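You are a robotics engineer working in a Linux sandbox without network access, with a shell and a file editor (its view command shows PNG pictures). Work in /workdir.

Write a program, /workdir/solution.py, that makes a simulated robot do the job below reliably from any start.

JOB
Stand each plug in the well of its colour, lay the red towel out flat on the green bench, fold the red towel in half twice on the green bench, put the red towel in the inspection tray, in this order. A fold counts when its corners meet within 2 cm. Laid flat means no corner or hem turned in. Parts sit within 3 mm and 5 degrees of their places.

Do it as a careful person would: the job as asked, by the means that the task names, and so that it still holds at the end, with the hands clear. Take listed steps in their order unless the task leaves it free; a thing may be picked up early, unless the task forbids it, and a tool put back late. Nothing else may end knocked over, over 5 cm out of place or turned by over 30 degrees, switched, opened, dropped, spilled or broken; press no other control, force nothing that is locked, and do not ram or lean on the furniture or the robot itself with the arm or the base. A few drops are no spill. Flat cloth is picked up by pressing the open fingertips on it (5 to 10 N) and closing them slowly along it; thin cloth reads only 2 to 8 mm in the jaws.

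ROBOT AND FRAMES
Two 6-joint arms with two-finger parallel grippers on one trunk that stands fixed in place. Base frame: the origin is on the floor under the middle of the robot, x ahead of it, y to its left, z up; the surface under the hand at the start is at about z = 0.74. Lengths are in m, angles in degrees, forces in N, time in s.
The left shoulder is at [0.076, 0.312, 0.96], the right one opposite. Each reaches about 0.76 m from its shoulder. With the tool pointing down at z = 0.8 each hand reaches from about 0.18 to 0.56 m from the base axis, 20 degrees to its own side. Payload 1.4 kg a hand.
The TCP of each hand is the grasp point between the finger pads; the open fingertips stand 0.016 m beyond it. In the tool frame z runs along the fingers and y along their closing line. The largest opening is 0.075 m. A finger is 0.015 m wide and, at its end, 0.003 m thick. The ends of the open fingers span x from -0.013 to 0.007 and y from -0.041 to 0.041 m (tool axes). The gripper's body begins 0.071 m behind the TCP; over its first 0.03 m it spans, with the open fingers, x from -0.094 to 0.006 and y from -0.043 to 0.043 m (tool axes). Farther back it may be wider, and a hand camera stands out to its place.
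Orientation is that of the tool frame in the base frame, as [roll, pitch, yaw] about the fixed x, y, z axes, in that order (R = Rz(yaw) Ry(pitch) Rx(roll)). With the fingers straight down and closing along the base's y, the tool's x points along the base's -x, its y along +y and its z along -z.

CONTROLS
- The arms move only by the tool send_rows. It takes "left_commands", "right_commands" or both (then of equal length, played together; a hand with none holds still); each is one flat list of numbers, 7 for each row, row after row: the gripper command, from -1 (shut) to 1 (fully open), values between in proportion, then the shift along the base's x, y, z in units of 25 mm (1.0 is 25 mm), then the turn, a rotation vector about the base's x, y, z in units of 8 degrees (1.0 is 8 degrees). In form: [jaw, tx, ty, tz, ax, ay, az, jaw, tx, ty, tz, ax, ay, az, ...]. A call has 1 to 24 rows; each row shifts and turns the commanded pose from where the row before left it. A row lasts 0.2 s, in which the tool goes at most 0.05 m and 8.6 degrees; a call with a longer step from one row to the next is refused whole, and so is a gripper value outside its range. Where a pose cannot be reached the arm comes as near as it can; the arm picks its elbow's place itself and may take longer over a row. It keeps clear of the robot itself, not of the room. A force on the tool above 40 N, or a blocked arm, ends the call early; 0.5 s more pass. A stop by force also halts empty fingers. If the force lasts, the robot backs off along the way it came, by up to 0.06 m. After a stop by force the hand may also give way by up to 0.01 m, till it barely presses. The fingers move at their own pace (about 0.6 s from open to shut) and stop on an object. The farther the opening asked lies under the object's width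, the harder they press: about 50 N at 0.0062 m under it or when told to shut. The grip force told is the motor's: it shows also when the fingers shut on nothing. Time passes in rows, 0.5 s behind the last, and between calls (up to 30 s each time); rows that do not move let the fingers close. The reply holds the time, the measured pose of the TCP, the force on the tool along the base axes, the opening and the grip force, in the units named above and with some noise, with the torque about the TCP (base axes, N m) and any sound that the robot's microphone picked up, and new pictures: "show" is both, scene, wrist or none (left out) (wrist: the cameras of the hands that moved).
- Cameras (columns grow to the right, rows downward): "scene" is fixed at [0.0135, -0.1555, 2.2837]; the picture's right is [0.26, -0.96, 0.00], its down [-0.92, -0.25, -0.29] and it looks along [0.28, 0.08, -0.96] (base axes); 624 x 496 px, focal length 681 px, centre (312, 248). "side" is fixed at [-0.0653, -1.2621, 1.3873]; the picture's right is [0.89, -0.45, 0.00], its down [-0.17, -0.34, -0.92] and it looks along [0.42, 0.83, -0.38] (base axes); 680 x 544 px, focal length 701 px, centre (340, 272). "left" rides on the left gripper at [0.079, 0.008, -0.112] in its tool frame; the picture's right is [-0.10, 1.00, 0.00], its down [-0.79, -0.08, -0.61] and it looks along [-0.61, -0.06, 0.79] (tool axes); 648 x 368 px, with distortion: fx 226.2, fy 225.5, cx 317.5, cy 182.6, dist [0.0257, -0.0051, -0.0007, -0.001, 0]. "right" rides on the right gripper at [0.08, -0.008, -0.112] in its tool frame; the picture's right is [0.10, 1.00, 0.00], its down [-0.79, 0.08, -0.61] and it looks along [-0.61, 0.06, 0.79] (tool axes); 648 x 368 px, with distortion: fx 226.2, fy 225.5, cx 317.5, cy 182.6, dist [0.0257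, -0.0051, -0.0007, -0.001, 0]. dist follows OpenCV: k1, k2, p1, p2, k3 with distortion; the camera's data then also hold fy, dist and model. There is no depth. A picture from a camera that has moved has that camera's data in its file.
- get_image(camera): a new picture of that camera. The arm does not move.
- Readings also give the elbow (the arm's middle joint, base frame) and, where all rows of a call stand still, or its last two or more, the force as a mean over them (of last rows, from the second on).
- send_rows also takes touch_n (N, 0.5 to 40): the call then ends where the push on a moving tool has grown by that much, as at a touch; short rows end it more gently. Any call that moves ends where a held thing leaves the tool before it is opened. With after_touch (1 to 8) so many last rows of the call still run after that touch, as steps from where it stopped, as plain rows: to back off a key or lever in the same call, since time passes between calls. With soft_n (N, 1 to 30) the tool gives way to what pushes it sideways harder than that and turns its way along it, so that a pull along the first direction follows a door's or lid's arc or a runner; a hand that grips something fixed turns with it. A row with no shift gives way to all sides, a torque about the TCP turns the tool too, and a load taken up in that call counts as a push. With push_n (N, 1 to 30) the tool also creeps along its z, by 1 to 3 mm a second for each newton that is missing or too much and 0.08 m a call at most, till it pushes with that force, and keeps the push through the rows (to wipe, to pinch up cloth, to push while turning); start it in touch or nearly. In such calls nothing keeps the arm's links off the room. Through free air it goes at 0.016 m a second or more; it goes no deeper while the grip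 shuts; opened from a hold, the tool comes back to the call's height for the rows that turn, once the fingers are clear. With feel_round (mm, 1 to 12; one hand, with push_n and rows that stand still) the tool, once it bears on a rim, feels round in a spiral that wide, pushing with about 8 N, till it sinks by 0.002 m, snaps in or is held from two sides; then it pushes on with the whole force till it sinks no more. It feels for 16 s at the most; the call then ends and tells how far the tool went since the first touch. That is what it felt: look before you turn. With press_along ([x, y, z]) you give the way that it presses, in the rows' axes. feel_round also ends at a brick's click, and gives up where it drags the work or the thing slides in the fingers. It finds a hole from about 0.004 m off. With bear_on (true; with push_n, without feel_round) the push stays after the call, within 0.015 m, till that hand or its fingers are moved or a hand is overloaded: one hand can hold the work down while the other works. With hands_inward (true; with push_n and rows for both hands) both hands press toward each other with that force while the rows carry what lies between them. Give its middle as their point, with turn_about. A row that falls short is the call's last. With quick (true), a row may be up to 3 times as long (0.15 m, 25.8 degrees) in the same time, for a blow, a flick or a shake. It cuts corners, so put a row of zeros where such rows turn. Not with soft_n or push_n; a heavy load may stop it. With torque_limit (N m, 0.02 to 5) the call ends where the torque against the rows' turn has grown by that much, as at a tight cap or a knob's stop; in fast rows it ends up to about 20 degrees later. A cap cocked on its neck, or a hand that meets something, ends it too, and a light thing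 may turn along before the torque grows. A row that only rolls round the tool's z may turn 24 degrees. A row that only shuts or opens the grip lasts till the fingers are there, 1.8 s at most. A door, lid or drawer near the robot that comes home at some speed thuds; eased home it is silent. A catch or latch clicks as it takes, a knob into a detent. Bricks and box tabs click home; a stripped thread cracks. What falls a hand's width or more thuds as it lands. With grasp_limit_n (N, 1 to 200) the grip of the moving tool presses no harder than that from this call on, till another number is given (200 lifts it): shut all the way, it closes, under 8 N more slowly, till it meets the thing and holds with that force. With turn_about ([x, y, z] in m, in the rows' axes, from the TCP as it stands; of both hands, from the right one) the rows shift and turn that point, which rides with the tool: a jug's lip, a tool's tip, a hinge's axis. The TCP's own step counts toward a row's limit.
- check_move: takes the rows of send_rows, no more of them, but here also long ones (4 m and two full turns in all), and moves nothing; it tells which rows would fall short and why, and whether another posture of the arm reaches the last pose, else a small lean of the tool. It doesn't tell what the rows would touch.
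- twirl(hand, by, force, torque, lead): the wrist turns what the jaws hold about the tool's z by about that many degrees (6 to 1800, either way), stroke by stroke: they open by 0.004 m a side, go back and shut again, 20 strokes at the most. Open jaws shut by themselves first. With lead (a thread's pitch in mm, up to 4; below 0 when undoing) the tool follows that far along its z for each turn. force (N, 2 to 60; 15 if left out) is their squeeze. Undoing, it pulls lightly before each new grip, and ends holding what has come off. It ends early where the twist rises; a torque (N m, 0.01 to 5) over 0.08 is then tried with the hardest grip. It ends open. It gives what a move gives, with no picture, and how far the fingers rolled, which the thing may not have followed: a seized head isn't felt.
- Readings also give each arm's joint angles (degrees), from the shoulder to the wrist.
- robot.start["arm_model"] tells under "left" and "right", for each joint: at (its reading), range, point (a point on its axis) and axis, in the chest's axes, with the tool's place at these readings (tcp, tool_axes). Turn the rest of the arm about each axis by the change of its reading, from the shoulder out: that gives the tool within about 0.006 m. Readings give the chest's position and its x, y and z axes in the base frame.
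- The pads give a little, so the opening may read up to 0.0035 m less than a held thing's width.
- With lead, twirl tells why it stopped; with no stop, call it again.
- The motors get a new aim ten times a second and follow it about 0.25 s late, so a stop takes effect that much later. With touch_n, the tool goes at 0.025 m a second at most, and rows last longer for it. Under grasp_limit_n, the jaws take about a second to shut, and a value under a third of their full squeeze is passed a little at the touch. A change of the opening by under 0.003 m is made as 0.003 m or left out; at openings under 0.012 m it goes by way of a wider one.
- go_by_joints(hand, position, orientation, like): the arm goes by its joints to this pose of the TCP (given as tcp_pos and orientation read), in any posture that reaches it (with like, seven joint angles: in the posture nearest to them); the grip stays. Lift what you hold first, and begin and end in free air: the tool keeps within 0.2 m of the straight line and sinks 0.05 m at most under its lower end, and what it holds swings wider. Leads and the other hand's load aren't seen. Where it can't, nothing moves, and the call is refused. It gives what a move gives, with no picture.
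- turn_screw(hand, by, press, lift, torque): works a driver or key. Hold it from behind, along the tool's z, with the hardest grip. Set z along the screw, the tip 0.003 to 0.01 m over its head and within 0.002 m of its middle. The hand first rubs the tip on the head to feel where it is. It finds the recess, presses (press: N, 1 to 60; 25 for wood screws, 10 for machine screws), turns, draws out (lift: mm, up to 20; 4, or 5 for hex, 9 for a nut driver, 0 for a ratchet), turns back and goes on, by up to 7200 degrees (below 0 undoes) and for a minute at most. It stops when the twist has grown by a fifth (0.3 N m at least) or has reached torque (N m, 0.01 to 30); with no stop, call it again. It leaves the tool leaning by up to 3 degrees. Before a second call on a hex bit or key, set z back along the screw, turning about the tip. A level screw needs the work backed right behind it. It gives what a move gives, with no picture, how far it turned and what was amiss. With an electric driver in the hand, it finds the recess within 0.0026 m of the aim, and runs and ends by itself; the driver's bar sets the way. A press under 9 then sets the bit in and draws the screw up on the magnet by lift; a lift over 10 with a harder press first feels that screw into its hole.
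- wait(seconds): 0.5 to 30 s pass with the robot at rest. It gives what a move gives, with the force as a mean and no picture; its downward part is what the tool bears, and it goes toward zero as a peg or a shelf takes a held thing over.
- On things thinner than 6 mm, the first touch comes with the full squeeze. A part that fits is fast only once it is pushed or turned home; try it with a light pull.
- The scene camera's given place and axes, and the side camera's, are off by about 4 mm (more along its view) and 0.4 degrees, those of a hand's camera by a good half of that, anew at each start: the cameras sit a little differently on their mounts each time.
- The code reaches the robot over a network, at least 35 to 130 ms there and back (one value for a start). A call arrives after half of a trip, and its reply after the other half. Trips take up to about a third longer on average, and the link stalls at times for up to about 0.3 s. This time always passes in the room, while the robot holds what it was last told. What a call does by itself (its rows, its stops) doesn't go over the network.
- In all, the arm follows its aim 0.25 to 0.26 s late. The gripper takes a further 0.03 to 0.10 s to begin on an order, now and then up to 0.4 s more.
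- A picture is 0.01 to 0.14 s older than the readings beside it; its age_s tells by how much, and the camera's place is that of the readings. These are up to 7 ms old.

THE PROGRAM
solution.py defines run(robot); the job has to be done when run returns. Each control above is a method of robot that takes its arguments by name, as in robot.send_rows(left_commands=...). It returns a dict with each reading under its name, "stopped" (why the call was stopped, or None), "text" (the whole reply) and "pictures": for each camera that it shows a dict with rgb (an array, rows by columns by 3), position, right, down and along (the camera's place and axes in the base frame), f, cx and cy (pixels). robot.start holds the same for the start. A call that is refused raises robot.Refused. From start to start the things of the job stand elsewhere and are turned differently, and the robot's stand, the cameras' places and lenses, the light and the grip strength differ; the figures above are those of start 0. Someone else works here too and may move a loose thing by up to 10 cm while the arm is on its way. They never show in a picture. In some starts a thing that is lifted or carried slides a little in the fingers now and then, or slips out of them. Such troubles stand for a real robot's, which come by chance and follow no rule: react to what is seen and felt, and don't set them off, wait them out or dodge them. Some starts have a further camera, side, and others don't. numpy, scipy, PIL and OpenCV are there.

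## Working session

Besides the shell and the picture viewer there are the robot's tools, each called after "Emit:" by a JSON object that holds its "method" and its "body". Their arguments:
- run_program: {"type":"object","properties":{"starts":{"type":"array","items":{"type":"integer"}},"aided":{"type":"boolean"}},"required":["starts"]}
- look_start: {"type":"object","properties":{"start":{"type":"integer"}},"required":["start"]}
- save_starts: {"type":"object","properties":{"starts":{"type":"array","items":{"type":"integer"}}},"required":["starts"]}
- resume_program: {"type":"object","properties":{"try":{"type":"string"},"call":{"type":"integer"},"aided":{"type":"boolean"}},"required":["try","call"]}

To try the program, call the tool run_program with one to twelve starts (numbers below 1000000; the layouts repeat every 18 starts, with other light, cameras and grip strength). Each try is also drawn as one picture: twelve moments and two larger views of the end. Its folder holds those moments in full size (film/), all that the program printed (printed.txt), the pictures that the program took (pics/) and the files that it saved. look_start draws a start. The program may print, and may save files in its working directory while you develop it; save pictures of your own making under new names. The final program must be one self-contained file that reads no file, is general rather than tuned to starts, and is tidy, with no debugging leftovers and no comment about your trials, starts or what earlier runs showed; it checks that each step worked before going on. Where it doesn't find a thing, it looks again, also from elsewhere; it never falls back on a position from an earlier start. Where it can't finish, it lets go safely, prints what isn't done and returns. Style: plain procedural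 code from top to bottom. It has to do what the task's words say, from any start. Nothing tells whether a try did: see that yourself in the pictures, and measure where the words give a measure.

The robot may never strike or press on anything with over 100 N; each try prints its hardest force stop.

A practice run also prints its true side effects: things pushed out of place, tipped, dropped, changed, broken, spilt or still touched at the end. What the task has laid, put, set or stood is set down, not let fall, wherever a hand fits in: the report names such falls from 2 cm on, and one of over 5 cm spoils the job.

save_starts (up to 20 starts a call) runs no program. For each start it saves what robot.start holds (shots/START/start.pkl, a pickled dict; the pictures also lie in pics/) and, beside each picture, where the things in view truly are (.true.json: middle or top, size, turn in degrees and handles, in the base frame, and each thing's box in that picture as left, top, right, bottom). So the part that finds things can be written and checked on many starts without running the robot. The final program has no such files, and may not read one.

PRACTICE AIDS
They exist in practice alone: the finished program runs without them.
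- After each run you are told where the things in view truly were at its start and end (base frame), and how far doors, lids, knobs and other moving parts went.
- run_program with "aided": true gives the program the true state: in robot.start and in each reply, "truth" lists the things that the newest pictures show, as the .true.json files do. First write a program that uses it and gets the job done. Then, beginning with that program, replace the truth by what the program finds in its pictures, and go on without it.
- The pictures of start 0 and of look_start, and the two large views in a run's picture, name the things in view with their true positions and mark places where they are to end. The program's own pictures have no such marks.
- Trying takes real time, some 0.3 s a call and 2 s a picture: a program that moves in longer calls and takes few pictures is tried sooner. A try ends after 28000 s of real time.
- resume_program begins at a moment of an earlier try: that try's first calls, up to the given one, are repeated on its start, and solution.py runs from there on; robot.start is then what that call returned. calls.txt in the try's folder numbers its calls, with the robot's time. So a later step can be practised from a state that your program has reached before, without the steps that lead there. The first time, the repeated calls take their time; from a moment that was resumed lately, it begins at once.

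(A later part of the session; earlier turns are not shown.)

View /workdir/dev/a.png

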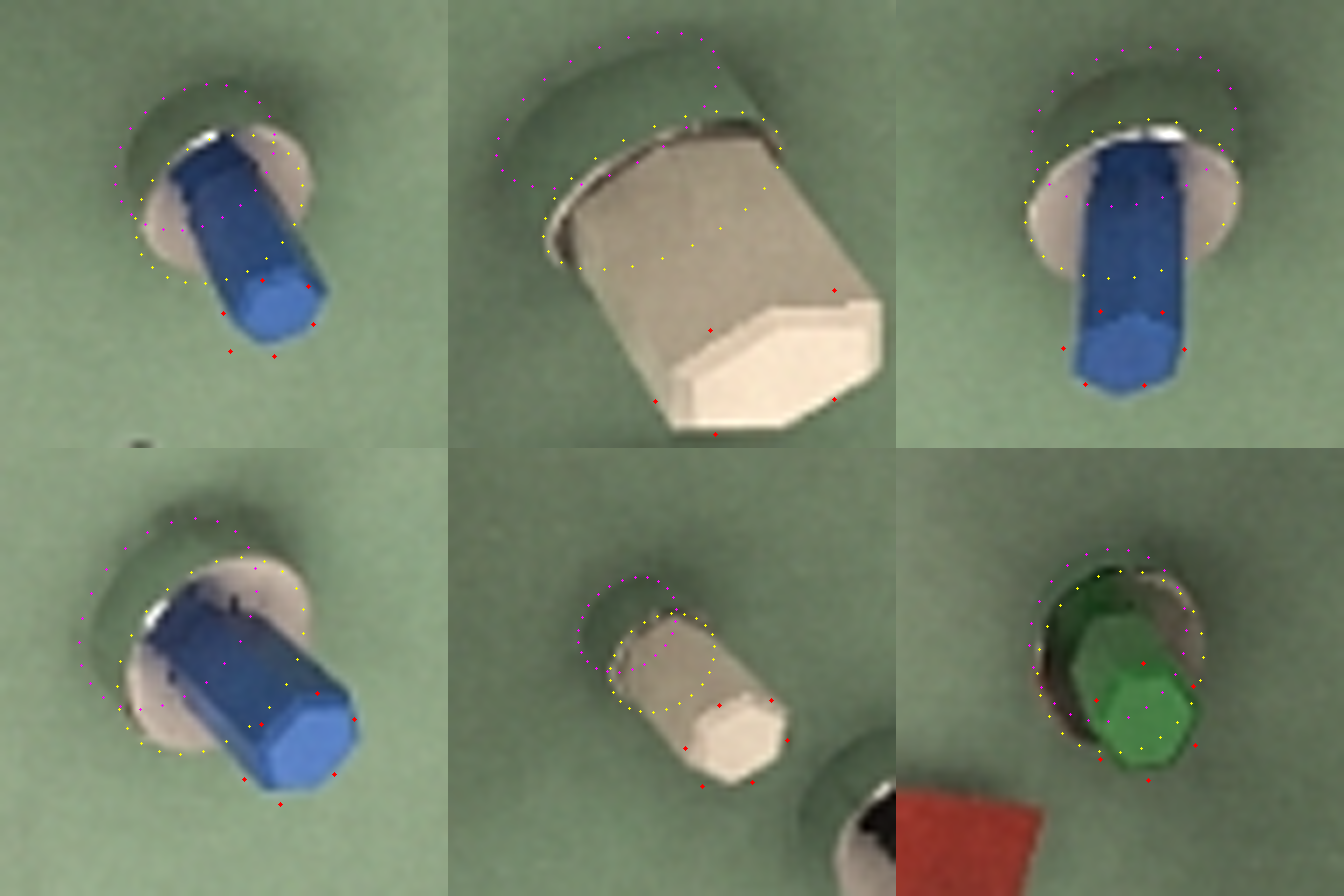

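```bash
cd /workdir; cat dev/t9.py dev/t10.py dev/t11.py; python3 - <<'E'
import pickle
l=pickle.load(open('/workdir/runs/003_start3/log.pkl','rb'))
print(type(l),len(l)); print({k:type(v) for k,v in l[1].items()} if isinstance(l[1],dict) else [type(x) for x in l[1]])
f=pickle.load(open('/workdir/dev/fits.pkl','rb')); print(type(f), len(f)); print(f[0] if isinstance(f,list) else list(f)[:5])
E
head -c 1500 runs/004_start0/calls.txt
```

```text
from lib import *
for st in range(18):
    d=pickle.load(open(f'../shots/{st}/start.pkl','rb'))
    job=Record(robot=FakeRobot(d['pictures'])); find_bench(job); v=scene_view(job); l=find_leaflet(v)
    print(st,l.foot,np.degrees(heading(l.axes[:,0])).round(),round(l.half,3),end=' | ')
from lib import *
data,TH,g=pickle.load(open('fits.pkl','rb'))
tiles={c:[] for c in COLOURS}
for st in [0,3,9]:
    log=pickle.load(open(f'../runs/003_start{st}/log.pkl','rb'))
    pics=[r['pictures']['left'] for r in log[1:] if 'left' in r['pictures']]
    for c in COLOURS:
        P=np.array([t for t in log[0]['truth'] if t['name'].startswith(c+' set')][0]['centre']); cand=[]
        for pic,o in zip(pics,data[(st,'left')]):
            v=raw_view({**pic,**o['cam']}); u=project(v,P)
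            if in_picture(v,u,40) and u[1]<150: cand.append((length(P-v.place),v,u))
        cand.sort(key=lambda e:e[0])
        for d,v,u in cand[:3]:
            x,y=np.round(u).astype(int); tiles[c].append(cv2.resize(v.rgb[y-35:y+35,x-35:x+35,::-1],None,fx=3,fy=3,interpolation=cv2.INTER_CUBIC))
    del log
ims=[]
for c in COLOURS: ims+=(tiles[c]+[np.zeros((210,210,3))]*9)[:8]
sheet(ims,8)
from lib import *
tiles=[]; S={c:[] for c in COLOURS}
for st in range(18):
    d=pickle.load(open(f'../shots/{st}/start.pkl','rb')); tr=json.load(open(f'../shots/{st}/pics/000_scene.true.json'))['things']
    b=[t for t in tr if t['name']=='green bench'][0]
    job=Record(robot=FakeRobot(d['pictures'])); find_bench(job); v=scene_view(job); L=np.median(v.light[v.bench>0.6])
    for c in COLOURS:
        P=(np.array([t for t in tr if t['name'].startswith(c+' set')][0]['centre'])-b['top'])@rotation(EZ*np.radians(b['yaw']+90))
        u=project(v,at_height(P,0.052)); col=sample(v.soft,u); S[c].append(np.r_[col/col.sum(),col.mean()/L])
        x,y=np.round(u).astype(int); tiles.append(cv2.resize(v.rgb[y-12:y+13,x-12:x+13,::-1],None,fx=4,fy=4,interpolation=cv2.INTER_CUBIC))
for c in COLOURS: print(c,np.min(S[c],0),np.median(S[c],0),np.max(S[c],0))
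sheet([tiles[s*6+k] for k in range(6) for s in range(18)],18)
<class 'list'> 59
{'stopped': <class 'NoneType'>, 'text': <class 'str'>, 'clock': <class 'float'>, 'left_tcp_pos': <class 'list'>, 'left_orientation': <class 'list'>, 'left_force': <class 'list'>, 'left_torque': <class 'list'>, 'left_grip_width': <class 'float'>, 'left_grip_force': <class 'float'>, 'left_joint angles': <class 'list'>, 'left_elbow': <class 'list'>, 'right_tcp_pos': <class 'list'>, 'right_orientation': <class 'list'>, 'right_force': <class 'list'>, 'right_torque': <class 'list'>, 'right_grip_width': <class 'float'>, 'right_grip_force': <class 'float'>, 'right_joint angles': <class 'list'>, 'right_elbow': <class 'list'>, "right joints allow a turn about the tool's z of": <class 'list'>, 'chest position': <class 'list'>, 'chest axes': <class 'list'>, 'truth': <class 'list'>, 'pictures': <class 'dict'>}
<class 'tuple'> 3
[{(0, 'right'): [{'h': 'right', 'c': {'position': array([ 0.4063, -0.1544,  1.0069]), 'right': array([0.621 , 0.6953, 0.3618]), 'down': array([ 0.2875, -0.6315,  0.7201]), 'along': array([ 0.7292, -0.3432, -0.592 ]), 'f': 226.2, 'cx': 317.5, 'cy': 182.6, 'fy': 225.5, 'dist': array([ 0.0257, -0.0051, -0.0007, -0.001 ,  0.    ]), 'model': 'radial', 'age_s': 0.04}, 'pose': (array([ 0.5049, -0.1976,  0.9209]), array([[-0.60938452,  0.68366302,  0.40156617],
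       [ 0.77438959,  0.62192212,  0.11633419],
       [-0.1702095 ,  0.38186092, -0.90841123]])), 'q': array([ 0.12034184,  0.43175758,  1.58986042,  0.69360829, -0.06733504,
        1.00443477]), 'tau': array([ 0.00000000e+00,  7.90486351e+00,  4.92451117e+00,  5.67890503e-01,
        3.30531147e-02, -3.70293241e-17]), 'bc': [0.548, -0.03, 0.74], 'tc': [0.408, -0.32, 0.752], 'F': [-3.6, -1.0, -0.4], 'T': [-0.01, 0.03, 0.05], 'm': (array([16, 17, 18, 19, 20, 21, 22, 23, 24, 25, 26, 27, 28, 29, 30, 31, 33,
       34, 35, 52, 53, 54, 55, 56, 57, 58, 59, 60, 61, 62, 63, 64, 65, 66,
       67, 68, 69, 70, 71, 72, 73, 74, 75, 76, 77, 78, 79, 80, 81]), array([[  2.37579768, 183.60404718],
       [ 15.9779422 , 186.61259362],
       [ 28.96513169, 189.25065667],
       [ 41.28092089, 191.96918424],
       [ 53.0580471 , 194.31341491],
       [ 64.26735266, 196.59931905],
       [ 74.91597691, 198.96295852],
       [ 85.11878219, 201.0125599 ],
       [ 94.8494048 , 203.02756252],
       [104.13257602, 205.03201138],
       [113.08401338, 206.60127053],
       [121.57634065, 208.47528983],
       [129.69709213, 210.34771756],
       [137.5186796 , 211.97718212],
       [145.07149856, 213.31771164],
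       [152.30841334, 214.68993111],
       [165.83314708, 217.87447706],
       [172.15438469, 219.6796201 ],
       [178.19648184, 221.64798304],
       [257.3102209 , 236.84549533],
       [260.82074587, 237.54201528],
       [264.18396707, 238.47391194],
       [267.50089255, 239.1839889 ],
       [270.7403931 , 239.83659061],
       [273.90665952, 240.42871607],
       [276.99674456, 240.98997714],
       [279.97555071, 241.69971973],
       [282.86023307, 242.49127325],
       [285.73404058, 242.98830217],
       [288.52858561, 243.52383104],
       [291.24105946, 244.12288173],
       [293.8931883 , 244.69531641],
       [296.49152978, 245.22146715],
       [299.03215224, 245.73008654],
       [301.47507964, 246.41719486],
       [303.90751545, 246.88601264],
       [306.2822491 , 247.36546711],
       [321.09257051, 242.76586268],
       [323.60585435, 240.92902744],
       [326.19828239, 239.14725525],
       [328.68800743, 237.16208813],
       [331.40751404, 235.44313325],
       [333.97762948, 233.45238466],
       [336.6939304 , 231.60728837],
       [339.42649105, 229.72264253],
       [342.20066741, 227.83315158],
       [344.84566649, 225.69535523],
       [347.67181026, 223.7479635 ],
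       [350.51031301, 221.75031688]]), array([[ 0.20617438, -0.97851527],
       [ 0.20534063, -0.97869057],
       [ 0.2046699 , -0.97883105],
       [ 0.20413588, -0.97894256],
       [ 0.20371721, -0.97902977],
       [ 0.20339634, -0.97909649],
       [ 0.20315872, -0.97914582],
       [ 0.20299214, -0.97918037],
       [ 0.20288629, -0.97920231],
       [ 0.20283242, -0.97921347],
       [ 0.20282305, -0.97921541],
       [ 0.20285175, -0.97920946],
       [ 0.20291299, -0.97919677],
       [ 0.20300198, -0.97917833],
       [ 0.20311457, -0.97915498],
       [ 0.20324716, -0.97912747],
       [ 0.20356018, -0.97906244],
       [ 0.20373549, -0.97902597],
       [ 0.20392047, -0.97898746],
       [ 0.20742255, -0.97825144],
       [ 0.20761546, -0.97821052],
       [ 0.2078052 , -0.97817023],
       [ 0.20799171, -0.97813059],
       [ 0.2081749 , -0.97809162],
       [ 0.20835475, -0.97805332],
       [ 0.20853122, -0.97801571],
       [ 0.20870429, -0.97797879],
       [ 0.20887397, -0.97794257],
       [ 0.20904026, -0.97790704],
       [ 0.20920317, -0.9778722 ],
       [ 0.20936273, -0.97783805],
       [ 0.20951896, -0.97780458],
       [ 0.20967191, -0.9777718 ],
       [ 0.2098216 , -0.97773969],
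       [ 0.2099681 , -0.97770824],
       [ 0.21011143, -0.97767744],
       [ 0.21025166, -0.9776473 ],
       [-0.57722786, -0.81658312],
       [-0.57712915, -0.81665289],
       [-0.57702872, -0.81672386],
       [-0.5769266 , -0.81679599],
       [-0.57682284, -0.81686928],
       [-0.57671746, -0.81694368],
       [-0.57661051, -0.81701917],
       [-0.57650203, -0.81709571],
       [-0.57639209, -0.81717327],
       [-0.57628073, -0.81725181],
       [-0.57616802, -0.81733128],
       [-0.57605402, -0.81741162]])), 'x': array([ 0.00157033,  0.00039318,  0.00287588,  0.00293671, -0.00739505,
        0.00981271]), 'J': array([[ 7.04454244e-02, -5.29964477e+02,  6.79468043e+02,
        -3.65885662e+02,  2.68491126e+01,  2.08702023e+01],
       [ 6.02009403e-02, -5.71254925e+02,  7.32410962e+02,
        -3.94447547e+02,  2.20528836e+01,  1.71314145e+01],
       [ 4.49865632e-02, -5.42293768e+02,  6.95282505e+02,
        -3.74501953e+02,  1.43951502e+01,  1.11709886e+01],
       [ 3.38963625e-02, -5.24657288e+02,  6.72672407e+02,
        -3.62372288e+02,  7.59934704e+00,  5.88209424e+00],
       [ 2.61036857e-02, -5.26807741e+02,  6.75430745e+02,
        -3.63907435e+02,  1.27642532e+00,  9.61002855e-01],
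       [ 1.85807047e-02, -5.00133880e+02,  6.41232301e+02,
        -3.45528881e+02, -4.82091052e+00, -3.78202036e+00],
       [ 1.31491732e-02, -4.88142858e+02,  6.25858637e+02,
        -3.37290535e+02, -1.05936791e+01, -8.27280116e+00],
       [ 9.12405087e-03, -4.92912132e+02,  6.31973447e+02,
        -3.40632230e+02, -1.66432947e+01, -1.29795506e+01],
       [ 5.57375996e-03, -4.81879696e+02,  6.17828346e+02,
        -3.33053330e+02, -2.20839830e+01, -1.72111892e+01],
       [ 2.63074314e-03, -4.50211807e+02,  5.77225981e+02,
        -3.11208100e+02, -2.60639911e+01, -2.03048889e+01],
       [ 4.24616427e-04, -3.71897880e+02,  4.76817755e+02,
        -2.57108553e+02, -2.60168157e+01, -2.02626278e+01],
       [-1.17954435e-03, -4.35142678e+02,  5.57904772e+02,
        -3.00873045e+02, -3.56909324e+01, -2.77915803e+01],
       [-2.41560670e-03, -4.12793050e+02,  5.29249466e+02,
        -2.85458337e+02, -3.88379311e+01, -3.02374437e+01],
       [-3.36142343e-03, -4.00102871e+02,  5.12978739e+02,
        -2.76720136e+02, -4.24710643e+01, -3.30620097e+01],
       [-4.15354120e-03, -3.97364195e+02,  5.09467022e+02,
        -2.74863175e+02, -4.69744527e+01, -3.65640695e+01],
       [-3.66306551e-03, -3.03298193e+02,  3.88863179e+02,
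        -2.09824586e+02, -3.95136740e+01, -3.07541717e+01],
       [-5.15861539e-03, -3.59670605e+02,  4.61138404e+02,
        -2.48890864e+02, -5.55366825e+01, -4.32194599e+01],
       [-8.84351481e-11, -5.86238302e-06,  7.51623289e-06,
        -4.05729821e-06, -9.75939457e-07, -7.59450131e-07],
       [-8.99200714e-11, -5.75695583e-06,  7.38105865e-06,
        -3.98487200e-06, -1.02784659e-06, -7.99805548e-07],
       [-3.53173001e-03, -2.86813858e+02,  3.67725672e+02,
        -1.98985155e+02, -1.10036029e+02, -8.55916967e+01],
       [-3.19378175e-03, -2.67880503e+02,  3.43451116e+02,
        -1.85874761e+02, -1.06004336e+02, -8.24547938e+01],
       [-3.17200243e-03, -2.74657345e+02,  3.52139749e+02,
        -1.90602811e+02, -1.11999876e+02, -8.71175533e+01],
       [-3.01138155e-03, -2.69573474e+02,  3.45621704e+02,
        -1.87100093e+02, -1.13179281e+02, -8.80341384e+01],
       [-2.97099053e-03, -2.75148540e+02,  3.52769554e+02,
        -1.90995362e+02, -1.18839727e+02, -9.24362036e+01],
       [-2.89466189e-03, -2.77061962e+02,  3.55222785e+02,
        -1.92349593e+02, -1.23009015e+02, -9.56783971e+01],
       [-2.55864480e-03, -2.53545592e+02,  3.25072334e+02,
        -1.76047222e+02, -1.15627431e+02, -8.99361863e+01],
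       [-2.61279165e-03, -2.67991670e+02,  3.43593773e+02,
        -1.86102904e+02, -1.25448876e+02, -9.75746980e+01],
       [-2.27808414e-03, -2.42072159e+02,  3.10362240e+02,
        -1.68126218e+02, -1.16236461e+02, -9.04086165e+01],
       [-2.39813883e-03, -2.63958489e+02,  3.38422884e+02,
        -1.83351712e+02, -1.29930455e+02, -1.01059122e+02],
       [-2.26300131e-03, -2.57996141e+02,  3.30778553e+02,
        -1.79234361e+02, -1.30108390e+02, -1.01196886e+02],
       [-2.17221271e-03, -2.56986125e+02,  3.29483649e+02,
        -1.78556828e+02, -1.32699682e+02, -1.03211747e+02],
       [-2.07501645e-03, -2.54336244e+02,  3.26086262e+02,
        -1.76739554e+02, -1.34400041e+02, -1.04533663e+02],
       [-1.95237358e-03, -2.48005529e+02,  3.17969655e+02,
        -1.72363607e+02, -1.34046969e+02, -1.04258482e+02],
       [-1.80530476e-03, -2.37948911e+02,  3.05076033e+02,
        -1.65396623e+02, -1.31482325e+02, -1.02263230e+02],
       [-1.75121953e-03, -2.39358998e+02,  3.06883963e+02,
        -1.66399254e+02, -1.35149463e+02, -1.05114905e+02],
       [-1.71728059e-03, -2.43380098e+02,  3.12039488e+02,
        -1.69217536e+02, -1.40356386e+02, -1.09164163e+02],
       [-1.64128664e-03, -2.40963039e+02,  3.08940604e+02,
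        -1.67559636e+02, -1.41869801e+02, -1.10340738e+02],
       [ 1.68945027e+02, -4.05698137e-03,  3.14926680e+02,
        -9.61048538e+01, -1.96979866e+02,  5.17809389e+01],
       [ 1.77940590e+02, -4.32851445e-03,  3.31695024e+02,
        -9.81103289e+01, -2.07485862e+02,  5.28538751e+01],
       [ 1.72455335e+02, -4.25435731e-03,  3.21469994e+02,
        -9.20701970e+01, -2.01106988e+02,  4.95923353e+01],
       [ 1.74601602e+02, -4.36506727e-03,  3.25470710e+02,
        -9.01627575e+01, -2.03627202e+02,  4.85569649e+01],
       [ 1.77920185e+02, -4.50644290e-03,  3.31656701e+02,
        -8.87651320e+01, -2.07515157e+02,  4.77958963e+01],
       [ 1.80000037e+02, -4.61851792e-03,  3.35533595e+02,
        -8.66550961e+01, -2.09958867e+02,  4.66509613e+01],
       [ 1.86016227e+02, -4.83685783e-03,  3.46748111e+02,
        -8.62985027e+01, -2.16994874e+02,  4.64495886e+01],
       [ 1.86363180e+02, -4.90438548e-03,  3.47394737e+02,
        -8.32005069e+01, -2.17418129e+02,  4.47723422e+01],
       [ 1.80842695e+02, -4.81704987e-03,  3.37104028e+02,
        -7.75735075e+01, -2.10995708e+02,  4.17344567e+01],
       [ 1.68196753e+02, -4.53458555e-03,  3.13530948e+02,
        -6.92076818e+01, -1.96257945e+02,  3.72241113e+01],
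       [ 1.78428593e+02, -4.86817346e-03,  3.32603709e+02,
        -7.02975633e+01, -2.08214551e+02,  3.77997667e+01],
       [ 1.79997957e+02, -4.96584378e-03,  3.35528989e+02,
        -6.77682214e+01, -2.10063783e+02,  3.64285968e+01],
       [ 8.64162679e+01,  0.00000000e+00,  0.00000000e+00,
         0.00000000e+00, -0.00000000e+00,  0.00000000e+00],
       [ 0.00000000e+00,  9.90776666e+01,  0.00000000e+00,
         0.00000000e+00, -0.00000000e+00,  0.00000000e+00],
       [ 0.00000000e+00,  0.00000000e+00,  6.14678466e+01,
         0.00000000e+00, -0.00000000e+00,  0.00000000e+00],
       [ 0.00000000e+00,  0.00000000e+00,  0.00000000e+00,
         3.14815678e+01, -0.00000000e+00,  0.00000000e+00],
       [ 0.00000000e+00,  0.00000000e+00,  0.00000000e+00,
         0.00000000e+00,  2.33304133e+01,  0.00000000e+00],
       [ 0.00000000e+00,  0.00000000e+00,  0.00000000e+00,
         0.00000000e+00, -0.00000000e+00,  1.76555398e+01]]), 'cam': {'position': array([ 0.41095531, -0.15500381,  1.00128305]), 'right': array([0.62761218, 0.71746732, 0.3022018 ]), 'down': array([ 0.34354483, -0.60358654,  0.71948089]), 'along': array([ 0.69865104, -0.34776793, -0.62524161]), 'f': 226.2, 'cx': 317.5, 'cy': 182.6, 'fy': 225.5, 'dist': array([ 0.0257, -0.0051, -0.0007, -0.001 ,  0.    ]), 'model': 'radial', 'age_s': 0.04}, 'res': array([-0.13146548,  0.01347681, -0.06730169,  0.0761712 , -0.03072806,
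       -0.07455398,  0.07501661,  0.00991652,  0.00823947,  0.08783165,
       -0.19111044, -0.0785784 ,  0.10739278,  0.11554399, -0.10546116,
       -0.23220749,  0.13498293,  0.61505616,  1.31061305, -0.07457679,
       -0.12168575,  0.09134353,  0.09635311,  0.06061385, -0.01963812,
       -0.11478495, -0.04206476,  0.12977766,  0.01535542, -0.04533424,
< truncated lines 257-71431 >
        -3.11800190e+02, -1.59889450e+02, -3.47747010e+01],
       [ 1.13153419e-02, -7.40986249e+01,  3.35837543e+02,
        -3.11986987e+02, -1.63138842e+02, -3.55014761e+01],
       [ 9.71412368e-03, -6.48766042e+01,  2.94040521e+02,
        -2.73160223e+02, -1.45597324e+02, -3.17013862e+01],
       [ 1.07900591e-02, -7.34563064e+01,  3.32926335e+02,
        -3.09286849e+02, -1.67979434e+02, -3.65938199e+01],
       [ 9.81685676e-03, -6.80711011e+01,  3.08518939e+02,
        -2.86614503e+02, -1.58562684e+02, -3.45597655e+01],
       [ 1.02170185e-02, -7.21121353e+01,  3.26834173e+02,
        -3.03631499e+02, -1.71045914e+02, -3.72986100e+01],
       [ 9.56972787e-03, -6.87301113e+01,  3.11505822e+02,
        -2.89393359e+02, -1.65950115e+02, -3.62042876e+01],
       [ 9.52128035e-03, -6.94395657e+01,  3.14721316e+02,
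        -2.92382643e+02, -1.70619508e+02, -3.72397296e+01],
       [ 9.38837343e-03, -6.96056505e+01,  3.15474126e+02,
        -2.93084061e+02, -1.73991073e+02, -3.79920908e+01],
       [ 9.23012791e-03, -6.94193334e+01,  3.14629726e+02,
        -2.92301629e+02, -1.76480890e+02, -3.85519126e+01],
       [ 8.46233768e-03, -6.45838498e+01,  2.92713871e+02,
        -2.71942959e+02, -1.66937588e+02, -3.64819663e+01],
       [ 7.52537003e-03, -5.82603277e+01,  2.64053776e+02,
        -2.45318289e+02, -1.53072882e+02, -3.34651178e+01],
       [ 8.66102121e-03, -6.79357642e+01,  3.07905877e+02,
        -2.86060929e+02, -1.81386460e+02, -3.96701160e+01],
       [ 8.46595327e-03, -6.73118802e+01,  3.05078346e+02,
        -2.83435975e+02, -1.82586568e+02, -3.99472133e+01],
       [ 1.23755006e-10, -9.95916897e-07,  4.51380560e-06,
        -4.19362378e-06, -2.74387219e-06, -6.00531353e-07],
       [ 1.61734882e-06,  3.24266392e-10,  5.24698441e-06,
        -1.17111676e-06, -3.64350368e-06,  3.54407449e-07],
       [ 7.04529185e+01,  1.41787714e-02,  2.28563168e+02,
        -4.88684747e+01, -1.58712089e+02,  1.47691926e+01],
       [ 9.63492141e+01,  1.94652580e-02,  3.12576714e+02,
        -6.38958535e+01, -2.17047453e+02,  1.92829070e+01],
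       [ 1.09439306e+02,  2.21993240e-02,  3.55044642e+02,
        -6.92428655e+01, -2.46533172e+02,  2.08634057e+01],
       [ 1.08617654e+02,  2.21236097e-02,  3.52380009e+02,
        -6.54140755e+01, -2.44679720e+02,  1.96752834e+01],
       [ 1.05963961e+02,  2.16783606e-02,  3.43771780e+02,
        -6.05878106e+01, -2.38699359e+02,  1.81883027e+01],
       [ 1.06383729e+02,  2.18632538e-02,  3.45134570e+02,
        -5.75869159e+01, -2.39642484e+02,  1.72500873e+01],
       [ 6.90253245e+01,  1.42516997e-02,  2.23935490e+02,
        -3.52614987e+01, -1.55486466e+02,  1.05369425e+01],
       [-5.79951517e-02,  4.35440825e+02,  7.66116883e+01,
         8.85689785e+01, -4.73791847e+01,  2.64441234e+02],
       [-5.54988130e-02,  4.11692850e+02,  7.24340396e+01,
         8.37263151e+01, -4.41029866e+01,  2.46151397e+02],
       [-6.76097731e-03,  4.95349817e+01,  8.71535234e+00,
         1.00724881e+01, -5.22319001e+00,  2.91516199e+01],
       [-2.55717617e-02,  1.85052253e+02,  3.25589956e+01,
         3.76231568e+01, -1.92015766e+01,  1.07165763e+02],
       [-5.61653572e-02,  4.01332841e+02,  7.06130719e+01,
         8.15833746e+01, -4.09686647e+01,  2.28645729e+02],
       [-6.67208955e-02,  4.70718656e+02,  8.28219979e+01,
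         9.56741196e+01, -4.72601601e+01,  2.63753590e+02],
       [-6.44355091e-02,  4.48761340e+02,  7.89593715e+01,
         9.11978501e+01, -4.43010439e+01,  2.47234394e+02],
       [-4.85525875e-02,  3.33728494e+02,  5.87199405e+01,
         6.78107497e+01, -3.23839923e+01,  1.80724448e+02],
       [-3.77965100e-02,  2.56399092e+02,  4.51141756e+01,
         5.20904151e+01, -2.44490383e+01,  1.36439318e+02],
       [-7.61836218e-02,  5.09888029e+02,  8.97171904e+01,
         1.03574359e+02, -4.77631624e+01,  2.66539710e+02],
       [-2.77493841e-02,  1.83208511e+02,  3.22367284e+01,
         3.72099552e+01, -1.68537627e+01,  9.40495013e+01],
       [-3.12218476e-02,  2.03317137e+02,  3.57753502e+01,
         4.12879720e+01, -1.83616989e+01,  1.02462066e+02],
       [-5.17712967e-02,  3.32478825e+02,  5.85030637e+01,
         6.75071249e+01, -2.94672728e+01,  1.64429755e+02],
       [-8.28151091e-02,  5.24356931e+02,  9.22670208e+01,
         1.06450738e+02, -4.55914577e+01,  2.54398174e+02],
       [-6.74886326e-02,  4.21242816e+02,  7.41236856e+01,
         8.55047466e+01, -3.59175723e+01,  2.00413587e+02],
       [-9.05917515e-02,  5.57241745e+02,  9.80558056e+01,
         1.13093441e+02, -4.65765077e+01,  2.59882242e+02],
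       [-7.56594335e-02,  4.58581364e+02,  8.06958803e+01,
         9.30563951e+01, -3.75588732e+01,  2.09561454e+02],
       [-6.37591234e-02,  3.80713592e+02,  6.69944551e+01,
         7.72439061e+01, -3.05410657e+01,  1.70400870e+02],
       [-1.31996070e-02,  7.76247230e+01,  1.36598586e+01,
         1.57471493e+01, -6.09655472e+00,  3.40142227e+01],
       [-5.72253675e-02,  3.31410357e+02,  5.83200765e+01,
         6.72208465e+01, -2.54712231e+01,  1.42106494e+02],
       [-1.00008118e-01,  5.70191353e+02,  1.00341059e+02,
         1.15636400e+02, -4.28642715e+01,  2.39137301e+02],
       [-1.07968737e-01,  6.05835299e+02,  1.06615140e+02,
         1.22846994e+02, -4.45248961e+01,  2.48394593e+02],
       [-9.19442928e-02,  5.07676855e+02,  8.93425112e+01,
         1.02927957e+02, -3.64570524e+01,  2.03379751e+02],
       [-8.69270120e-02,  4.72194465e+02,  8.30994954e+01,
         9.57200405e+01, -3.31148241e+01,  1.84729011e+02],
       [-4.83590513e-02,  2.58351805e+02,  4.54669578e+01,
         5.23636012e+01, -1.76835849e+01,  9.86436327e+01],
       [-8.10002631e-02,  4.25463761e+02,  7.48779792e+01,
         8.62217041e+01, -2.84063945e+01,  1.58453006e+02],
       [-1.13816110e-01,  5.87662960e+02,  1.03425420e+02,
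         1.19074386e+02, -3.82472849e+01,  2.13338925e+02],
       [-1.08902009e-01,  5.52534941e+02,  9.72448102e+01,
         1.11940124e+02, -3.50316366e+01,  1.95395462e+02],
       [-9.90270921e-02,  4.93570197e+02,  8.68687524e+01,
         9.99795013e+01, -3.04629426e+01,  1.69906491e+02],
       [-1.42933704e-01,  6.99619470e+02,  1.23135935e+02,
         1.41696765e+02, -4.20033545e+01,  2.34264063e+02],
       [-1.49764474e-01,  7.19648086e+02,  1.26663551e+02,
         1.45731769e+02, -4.19952371e+01,  2.34209599e+02],
       [-1.45030249e-01,  6.83941816e+02,  1.20381450e+02,
         1.38480689e+02, -3.87610405e+01,  2.16163496e+02],
       [-1.07201062e-01,  4.95942000e+02,  8.72932237e+01,
         1.00400751e+02, -2.72722044e+01,  1.52085872e+02],
       [-1.57794041e-01,  7.15873938e+02,  1.26007327e+02,
         1.44903422e+02, -3.81620650e+01,  2.12804855e+02],
       [-1.77166659e-01,  7.87903858e+02,  1.38689145e+02,
         1.59459834e+02, -4.06762803e+01,  2.26814708e+02],
       [-1.82708648e-01,  7.96171997e+02,  1.40147876e+02,
         1.61109448e+02, -3.97635824e+01,  2.21715017e+02],
       [-1.76903736e-01,  7.55002464e+02,  1.32904226e+02,
         1.52756075e+02, -3.64370998e+01,  2.03157212e+02],
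       [-1.66956006e-01,  6.97547907e+02,  1.22793591e+02,
         1.41110776e+02, -3.24905750e+01,  1.81143964e+02],
       [-1.64159099e-01,  6.71084655e+02,  1.18138285e+02,
         1.35737386e+02, -3.01287150e+01,  1.67967140e+02],
       [-7.34478389e-02,  2.93630704e+02,  5.16924366e+01,
         5.93826623e+01, -1.26885887e+01,  7.07348404e+01],
       [-1.38097887e-01,  5.39580343e+02,  9.49935985e+01,
         1.09106432e+02, -2.24086841e+01,  1.24914234e+02],
       [-1.43225702e-01,  5.46583986e+02,  9.62295242e+01,
         1.10506338e+02, -2.17796344e+01,  1.21400596e+02],
       [-2.31179035e-01,  8.61102194e+02,  1.51607219e+02,
         1.74068836e+02, -3.28628356e+01,  1.83167760e+02],
       [-1.02991197e-01,  3.74147417e+02,  6.58752508e+01,
         7.56214760e+01, -1.36490556e+01,  7.60710769e+01],
       [-7.38845490e-02,  2.61557096e+02,  4.60533247e+01,
         5.28572980e+01, -9.10140733e+00,  5.07221408e+01],
       [-3.00814581e-01,  1.03671466e+03,  1.82544717e+02,
         2.09475762e+02, -3.43292076e+01,  1.91304050e+02],
       [-1.41627801e-01,  4.74676804e+02,  8.35842102e+01,
         9.58977970e+01, -1.49189587e+01,  8.31322777e+01],
       [-5.09363252e-09,  1.65820195e-05,  2.91998447e-06,
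         3.34953203e-06, -4.93245132e-07,  2.74830169e-06],
       [-4.32123210e-02,  1.36447106e+02,  2.40284099e+01,
         2.75579656e+01, -3.82892785e+00,  2.13328597e+01],
       [-3.23413109e-01,  9.88896753e+02,  1.74152590e+02,
         1.99696245e+02, -2.60843407e+01,  1.45319077e+02],
       [-6.62499552e-02,  1.95789749e+02,  3.44816438e+01,
         3.95316577e+01, -4.83454141e+00,  2.69320899e+01],
       [-4.38854892e-01,  1.25069176e+03,  2.20276464e+02,
         2.52488450e+02, -2.87752626e+01,  1.60290769e+02],
       [-7.16769610e-09,  1.96457944e-05,  3.46025397e-06,
         3.96549120e-06, -4.18888555e-07,  2.33327705e-06],
       [-1.67513532e-01,  4.40136724e+02,  7.75260038e+01,
         8.88282637e+01, -8.64258957e+00,  4.81390203e+01],
       [ 9.89502884e+01, -0.00000000e+00,  0.00000000e+00,
        -0.00000000e+00, -0.00000000e+00, -0.00000000e+00],
       [ 0.00000000e+00,  1.49011612e-06,  0.00000000e+00,
        -0.00000000e+00, -0.00000000e+00, -0.00000000e+00],
       [ 0.00000000e+00, -0.00000000e+00,  8.77172898e+01,
        -0.00000000e+00, -0.00000000e+00, -0.00000000e+00],
       [ 0.00000000e+00, -0.00000000e+00,  0.00000000e+00,
         2.63583544e+01, -0.00000000e+00, -0.00000000e+00],
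       [ 0.00000000e+00, -0.00000000e+00,  0.00000000e+00,
        -0.00000000e+00,  2.55671697e+01, -0.00000000e+00],
       [ 0.00000000e+00, -0.00000000e+00,  0.00000000e+00,
        -0.00000000e+00, -0.00000000e+00,  3.33330018e+01]]), 'cam': {'position': array([0.31403931, 0.44554013, 0.93540044]), 'right': array([0.56074607, 0.78850426, 0.2530867 ]), 'down': array([ 0.37738258, -0.51527742,  0.76954229]), 'along': array([ 0.73705975, -0.33600185, -0.58636912]), 'f': 226.2, 'cx': 317.5, 'cy': 182.6, 'fy': 225.5, 'dist': array([ 0.0257, -0.0051, -0.0007, -0.001 ,  0.    ]), 'model': 'radial', 'age_s': 0.032}, 'res': array([ 0.11477738, -0.09861312,  0.00610408,  0.05803131, -0.11388547,
        0.04155313,  0.1275855 , -0.00710955,  0.05621255, -0.04250379,
       -0.19010411,  0.05694639, -0.04000542, -0.15001285, -0.00384849,
       -0.10623083,  0.01061833, -0.0817107 , -0.05905742,  0.04048795,
       -0.02555195,  0.10651298,  0.16561232,  0.00564415, -0.01364852,
        1.81863716,  1.67625368,  0.27271637, -0.14741241,  0.03246277,
       -0.05600363,  0.09011087, -0.09107487, -0.28772058, -0.08604863,
        0.13791732,  0.48910157,  0.38902061,  0.17316126,  0.07194688,
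        0.12450983,  0.26162914,  0.33747445,  0.03148644,  0.40583117,
        0.39168029,  0.28472302, -0.07771747, -0.2143075 , -0.03076202,
        0.19145451, -0.26676629, -0.48339555, -0.3155068 , -0.10284557,
       -0.0567775 ,  0.1901741 , -0.22713765, -0.38659014, -0.27466296,
       -0.15307617, -0.19286546,  0.24458613, -0.0606005 , -0.047851  ,
        0.11951739, -0.26967076,  0.11696397, -0.03482918,  0.05641323,
       -0.12634506, -0.18285704, -0.21014154, -0.41540467, -0.29912892,
       -0.30264305, -0.13749707, -0.39480231, -0.44406164, -0.04193967,
        0.36768657,  0.55179572,  0.4864474 , -0.1757026 ,  0.47629823,
        0.05225438,  0.58435295,  0.41863092]), 'cov': array([[ 1.15254067e-04,  1.56889953e-05, -3.36845350e-05,
        -4.77933227e-05,  1.47745564e-05,  2.45161367e-06],
       [ 1.56889953e-05,  5.44184804e-06, -1.50187332e-05,
        -1.17621986e-05, -1.07280094e-05, -3.01895404e-06],
       [-3.36845350e-05, -1.50187332e-05,  4.94078703e-05,
         3.24209058e-05,  4.59036603e-05,  7.39236927e-06],
       [-4.77933227e-05, -1.17621986e-05,  3.24209058e-05,
         3.08840158e-05,  1.41973960e-05,  1.77540544e-06],
       [ 1.47745564e-05, -1.07280094e-05,  4.59036603e-05,
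         1.41973960e-05,  7.08217948e-05,  1.19625692e-05],
       [ 2.45161367e-06, -3.01895404e-06,  7.39236927e-06,
         1.77540544e-06,  1.19625692e-05,  6.66529113e-06]])}]}, {(0, 'right'): array([-0.00878664,  0.07132397, -0.08181165,  0.06847836, -0.01213252,
       -0.0265072 , -0.00223362,  0.00593368,  0.00339044, -0.02513634,
        0.00190024,  0.00225834,  0.00443619,  0.01788777, -0.02264779,
        0.00023166]), (0, 'left'): array([-0.00499039,  0.0565471 , -0.0228574 ,  0.01974761, -0.03912476,
        0.01227587, -0.00250068, -0.00138853,  0.01339473,  0.00343896,
        0.00289065, -0.00155899, -0.00587134,  0.0059432 , -0.00747676,
        0.00215203]), (3, 'right'): array([-6.73411090e-03, -2.39678054e-02,  5.60482929e-02, -4.57460560e-02,
       -1.54269421e-02, -5.32361720e-03,  1.56473569e-03, -6.16210500e-03,
        5.73855225e-03,  1.10788744e-02,  1.63621123e-04, -2.13338063e-03,
       -4.96896264e-03, -8.29146004e-03, -5.24725763e-03,  8.66094049e-06]), (3, 'left'): array([-0.00793348, -0.07365953,  0.09996727, -0.11224401,  0.02857257,
        0.02132699,  0.00358041, -0.00319978,  0.00343971,  0.04382189,
       -0.00191768, -0.00286204, -0.00534318, -0.00760007, -0.00243096,
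        0.00067106]), (9, 'right'): array([-0.00729734,  0.02290862, -0.00879192,  0.02684155, -0.01360898,
       -0.00608044, -0.00034653, -0.0031465 ,  0.0146839 ,  0.01749679,
       -0.00184368, -0.00130225, -0.00248373,  0.00041388, -0.00513635,
       -0.00025157]), (9, 'left'): array([ 0.00010974,  0.08486103, -0.10152244,  0.0510848 , -0.01393924,
       -0.00103942, -0.00360707,  0.00862995,  0.0118295 ,  0.00229538,
        0.0082641 ,  0.00140184, -0.00753014,  0.00612706, -0.00840244,
       -0.00126221])}, {'z': np.float64(0.7663229382941202), 'x0': np.float64(-0.15987004398091284), 'x1': np.float64(-0.08282917090580877), 'hw': np.float64(0.12000181220184365), 'wx': np.float64(-0.11471265326246023), 'pitch': np.float64(0.03948825654785586), 'ex': np.float64(-0.000553457677071839), 'y0': np.float64(0.0016488065561367086)}]
1 0.1 s get_image
2 4.2 s send_rows
3 4.2 s get_image
4 7.2 s send_rows
5 7.2 s get_image
6 9.7 s send_rows
7 9.7 s get_image
8 12.8 s send_rows
9 12.8 s get_image
10 15.2 s send_rows
11 15.3 s get_image
12 18.7 s send_rows
13 22.5 s send_rows
14 22.6 s get_image
15 25.0 s send_rows
16 25.1 s get_image
17 28.1 s send_rows
18 28.1 s get_image
19 31.4 s send_rows
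20 31.5 s get_image
21 31.6 s get_image
22 32.5 s send_rows
23 37.9 s send_rows
24 39.5 s send_rows
25 40.2 s send_rows
26 40.2 s get_image
27 42.0 s send_rows
28 48.7 s send_rows
29 53.1 s send_rows
30 53.2 s get_image
31 53.2 s get_image
32 53.3 s get_image
33 55.5 s send_rows
34 55.5 s get_image
35 55.6 s get_image
36 59.4 s send_rows
37 59.5 s get_image
38 59.5 s get_image
39 60.7 s send_rows
40 61.5 s send_rows
41 65.5 s send_rows
42 65.5 s get_image
43 65.6 s get_image
```

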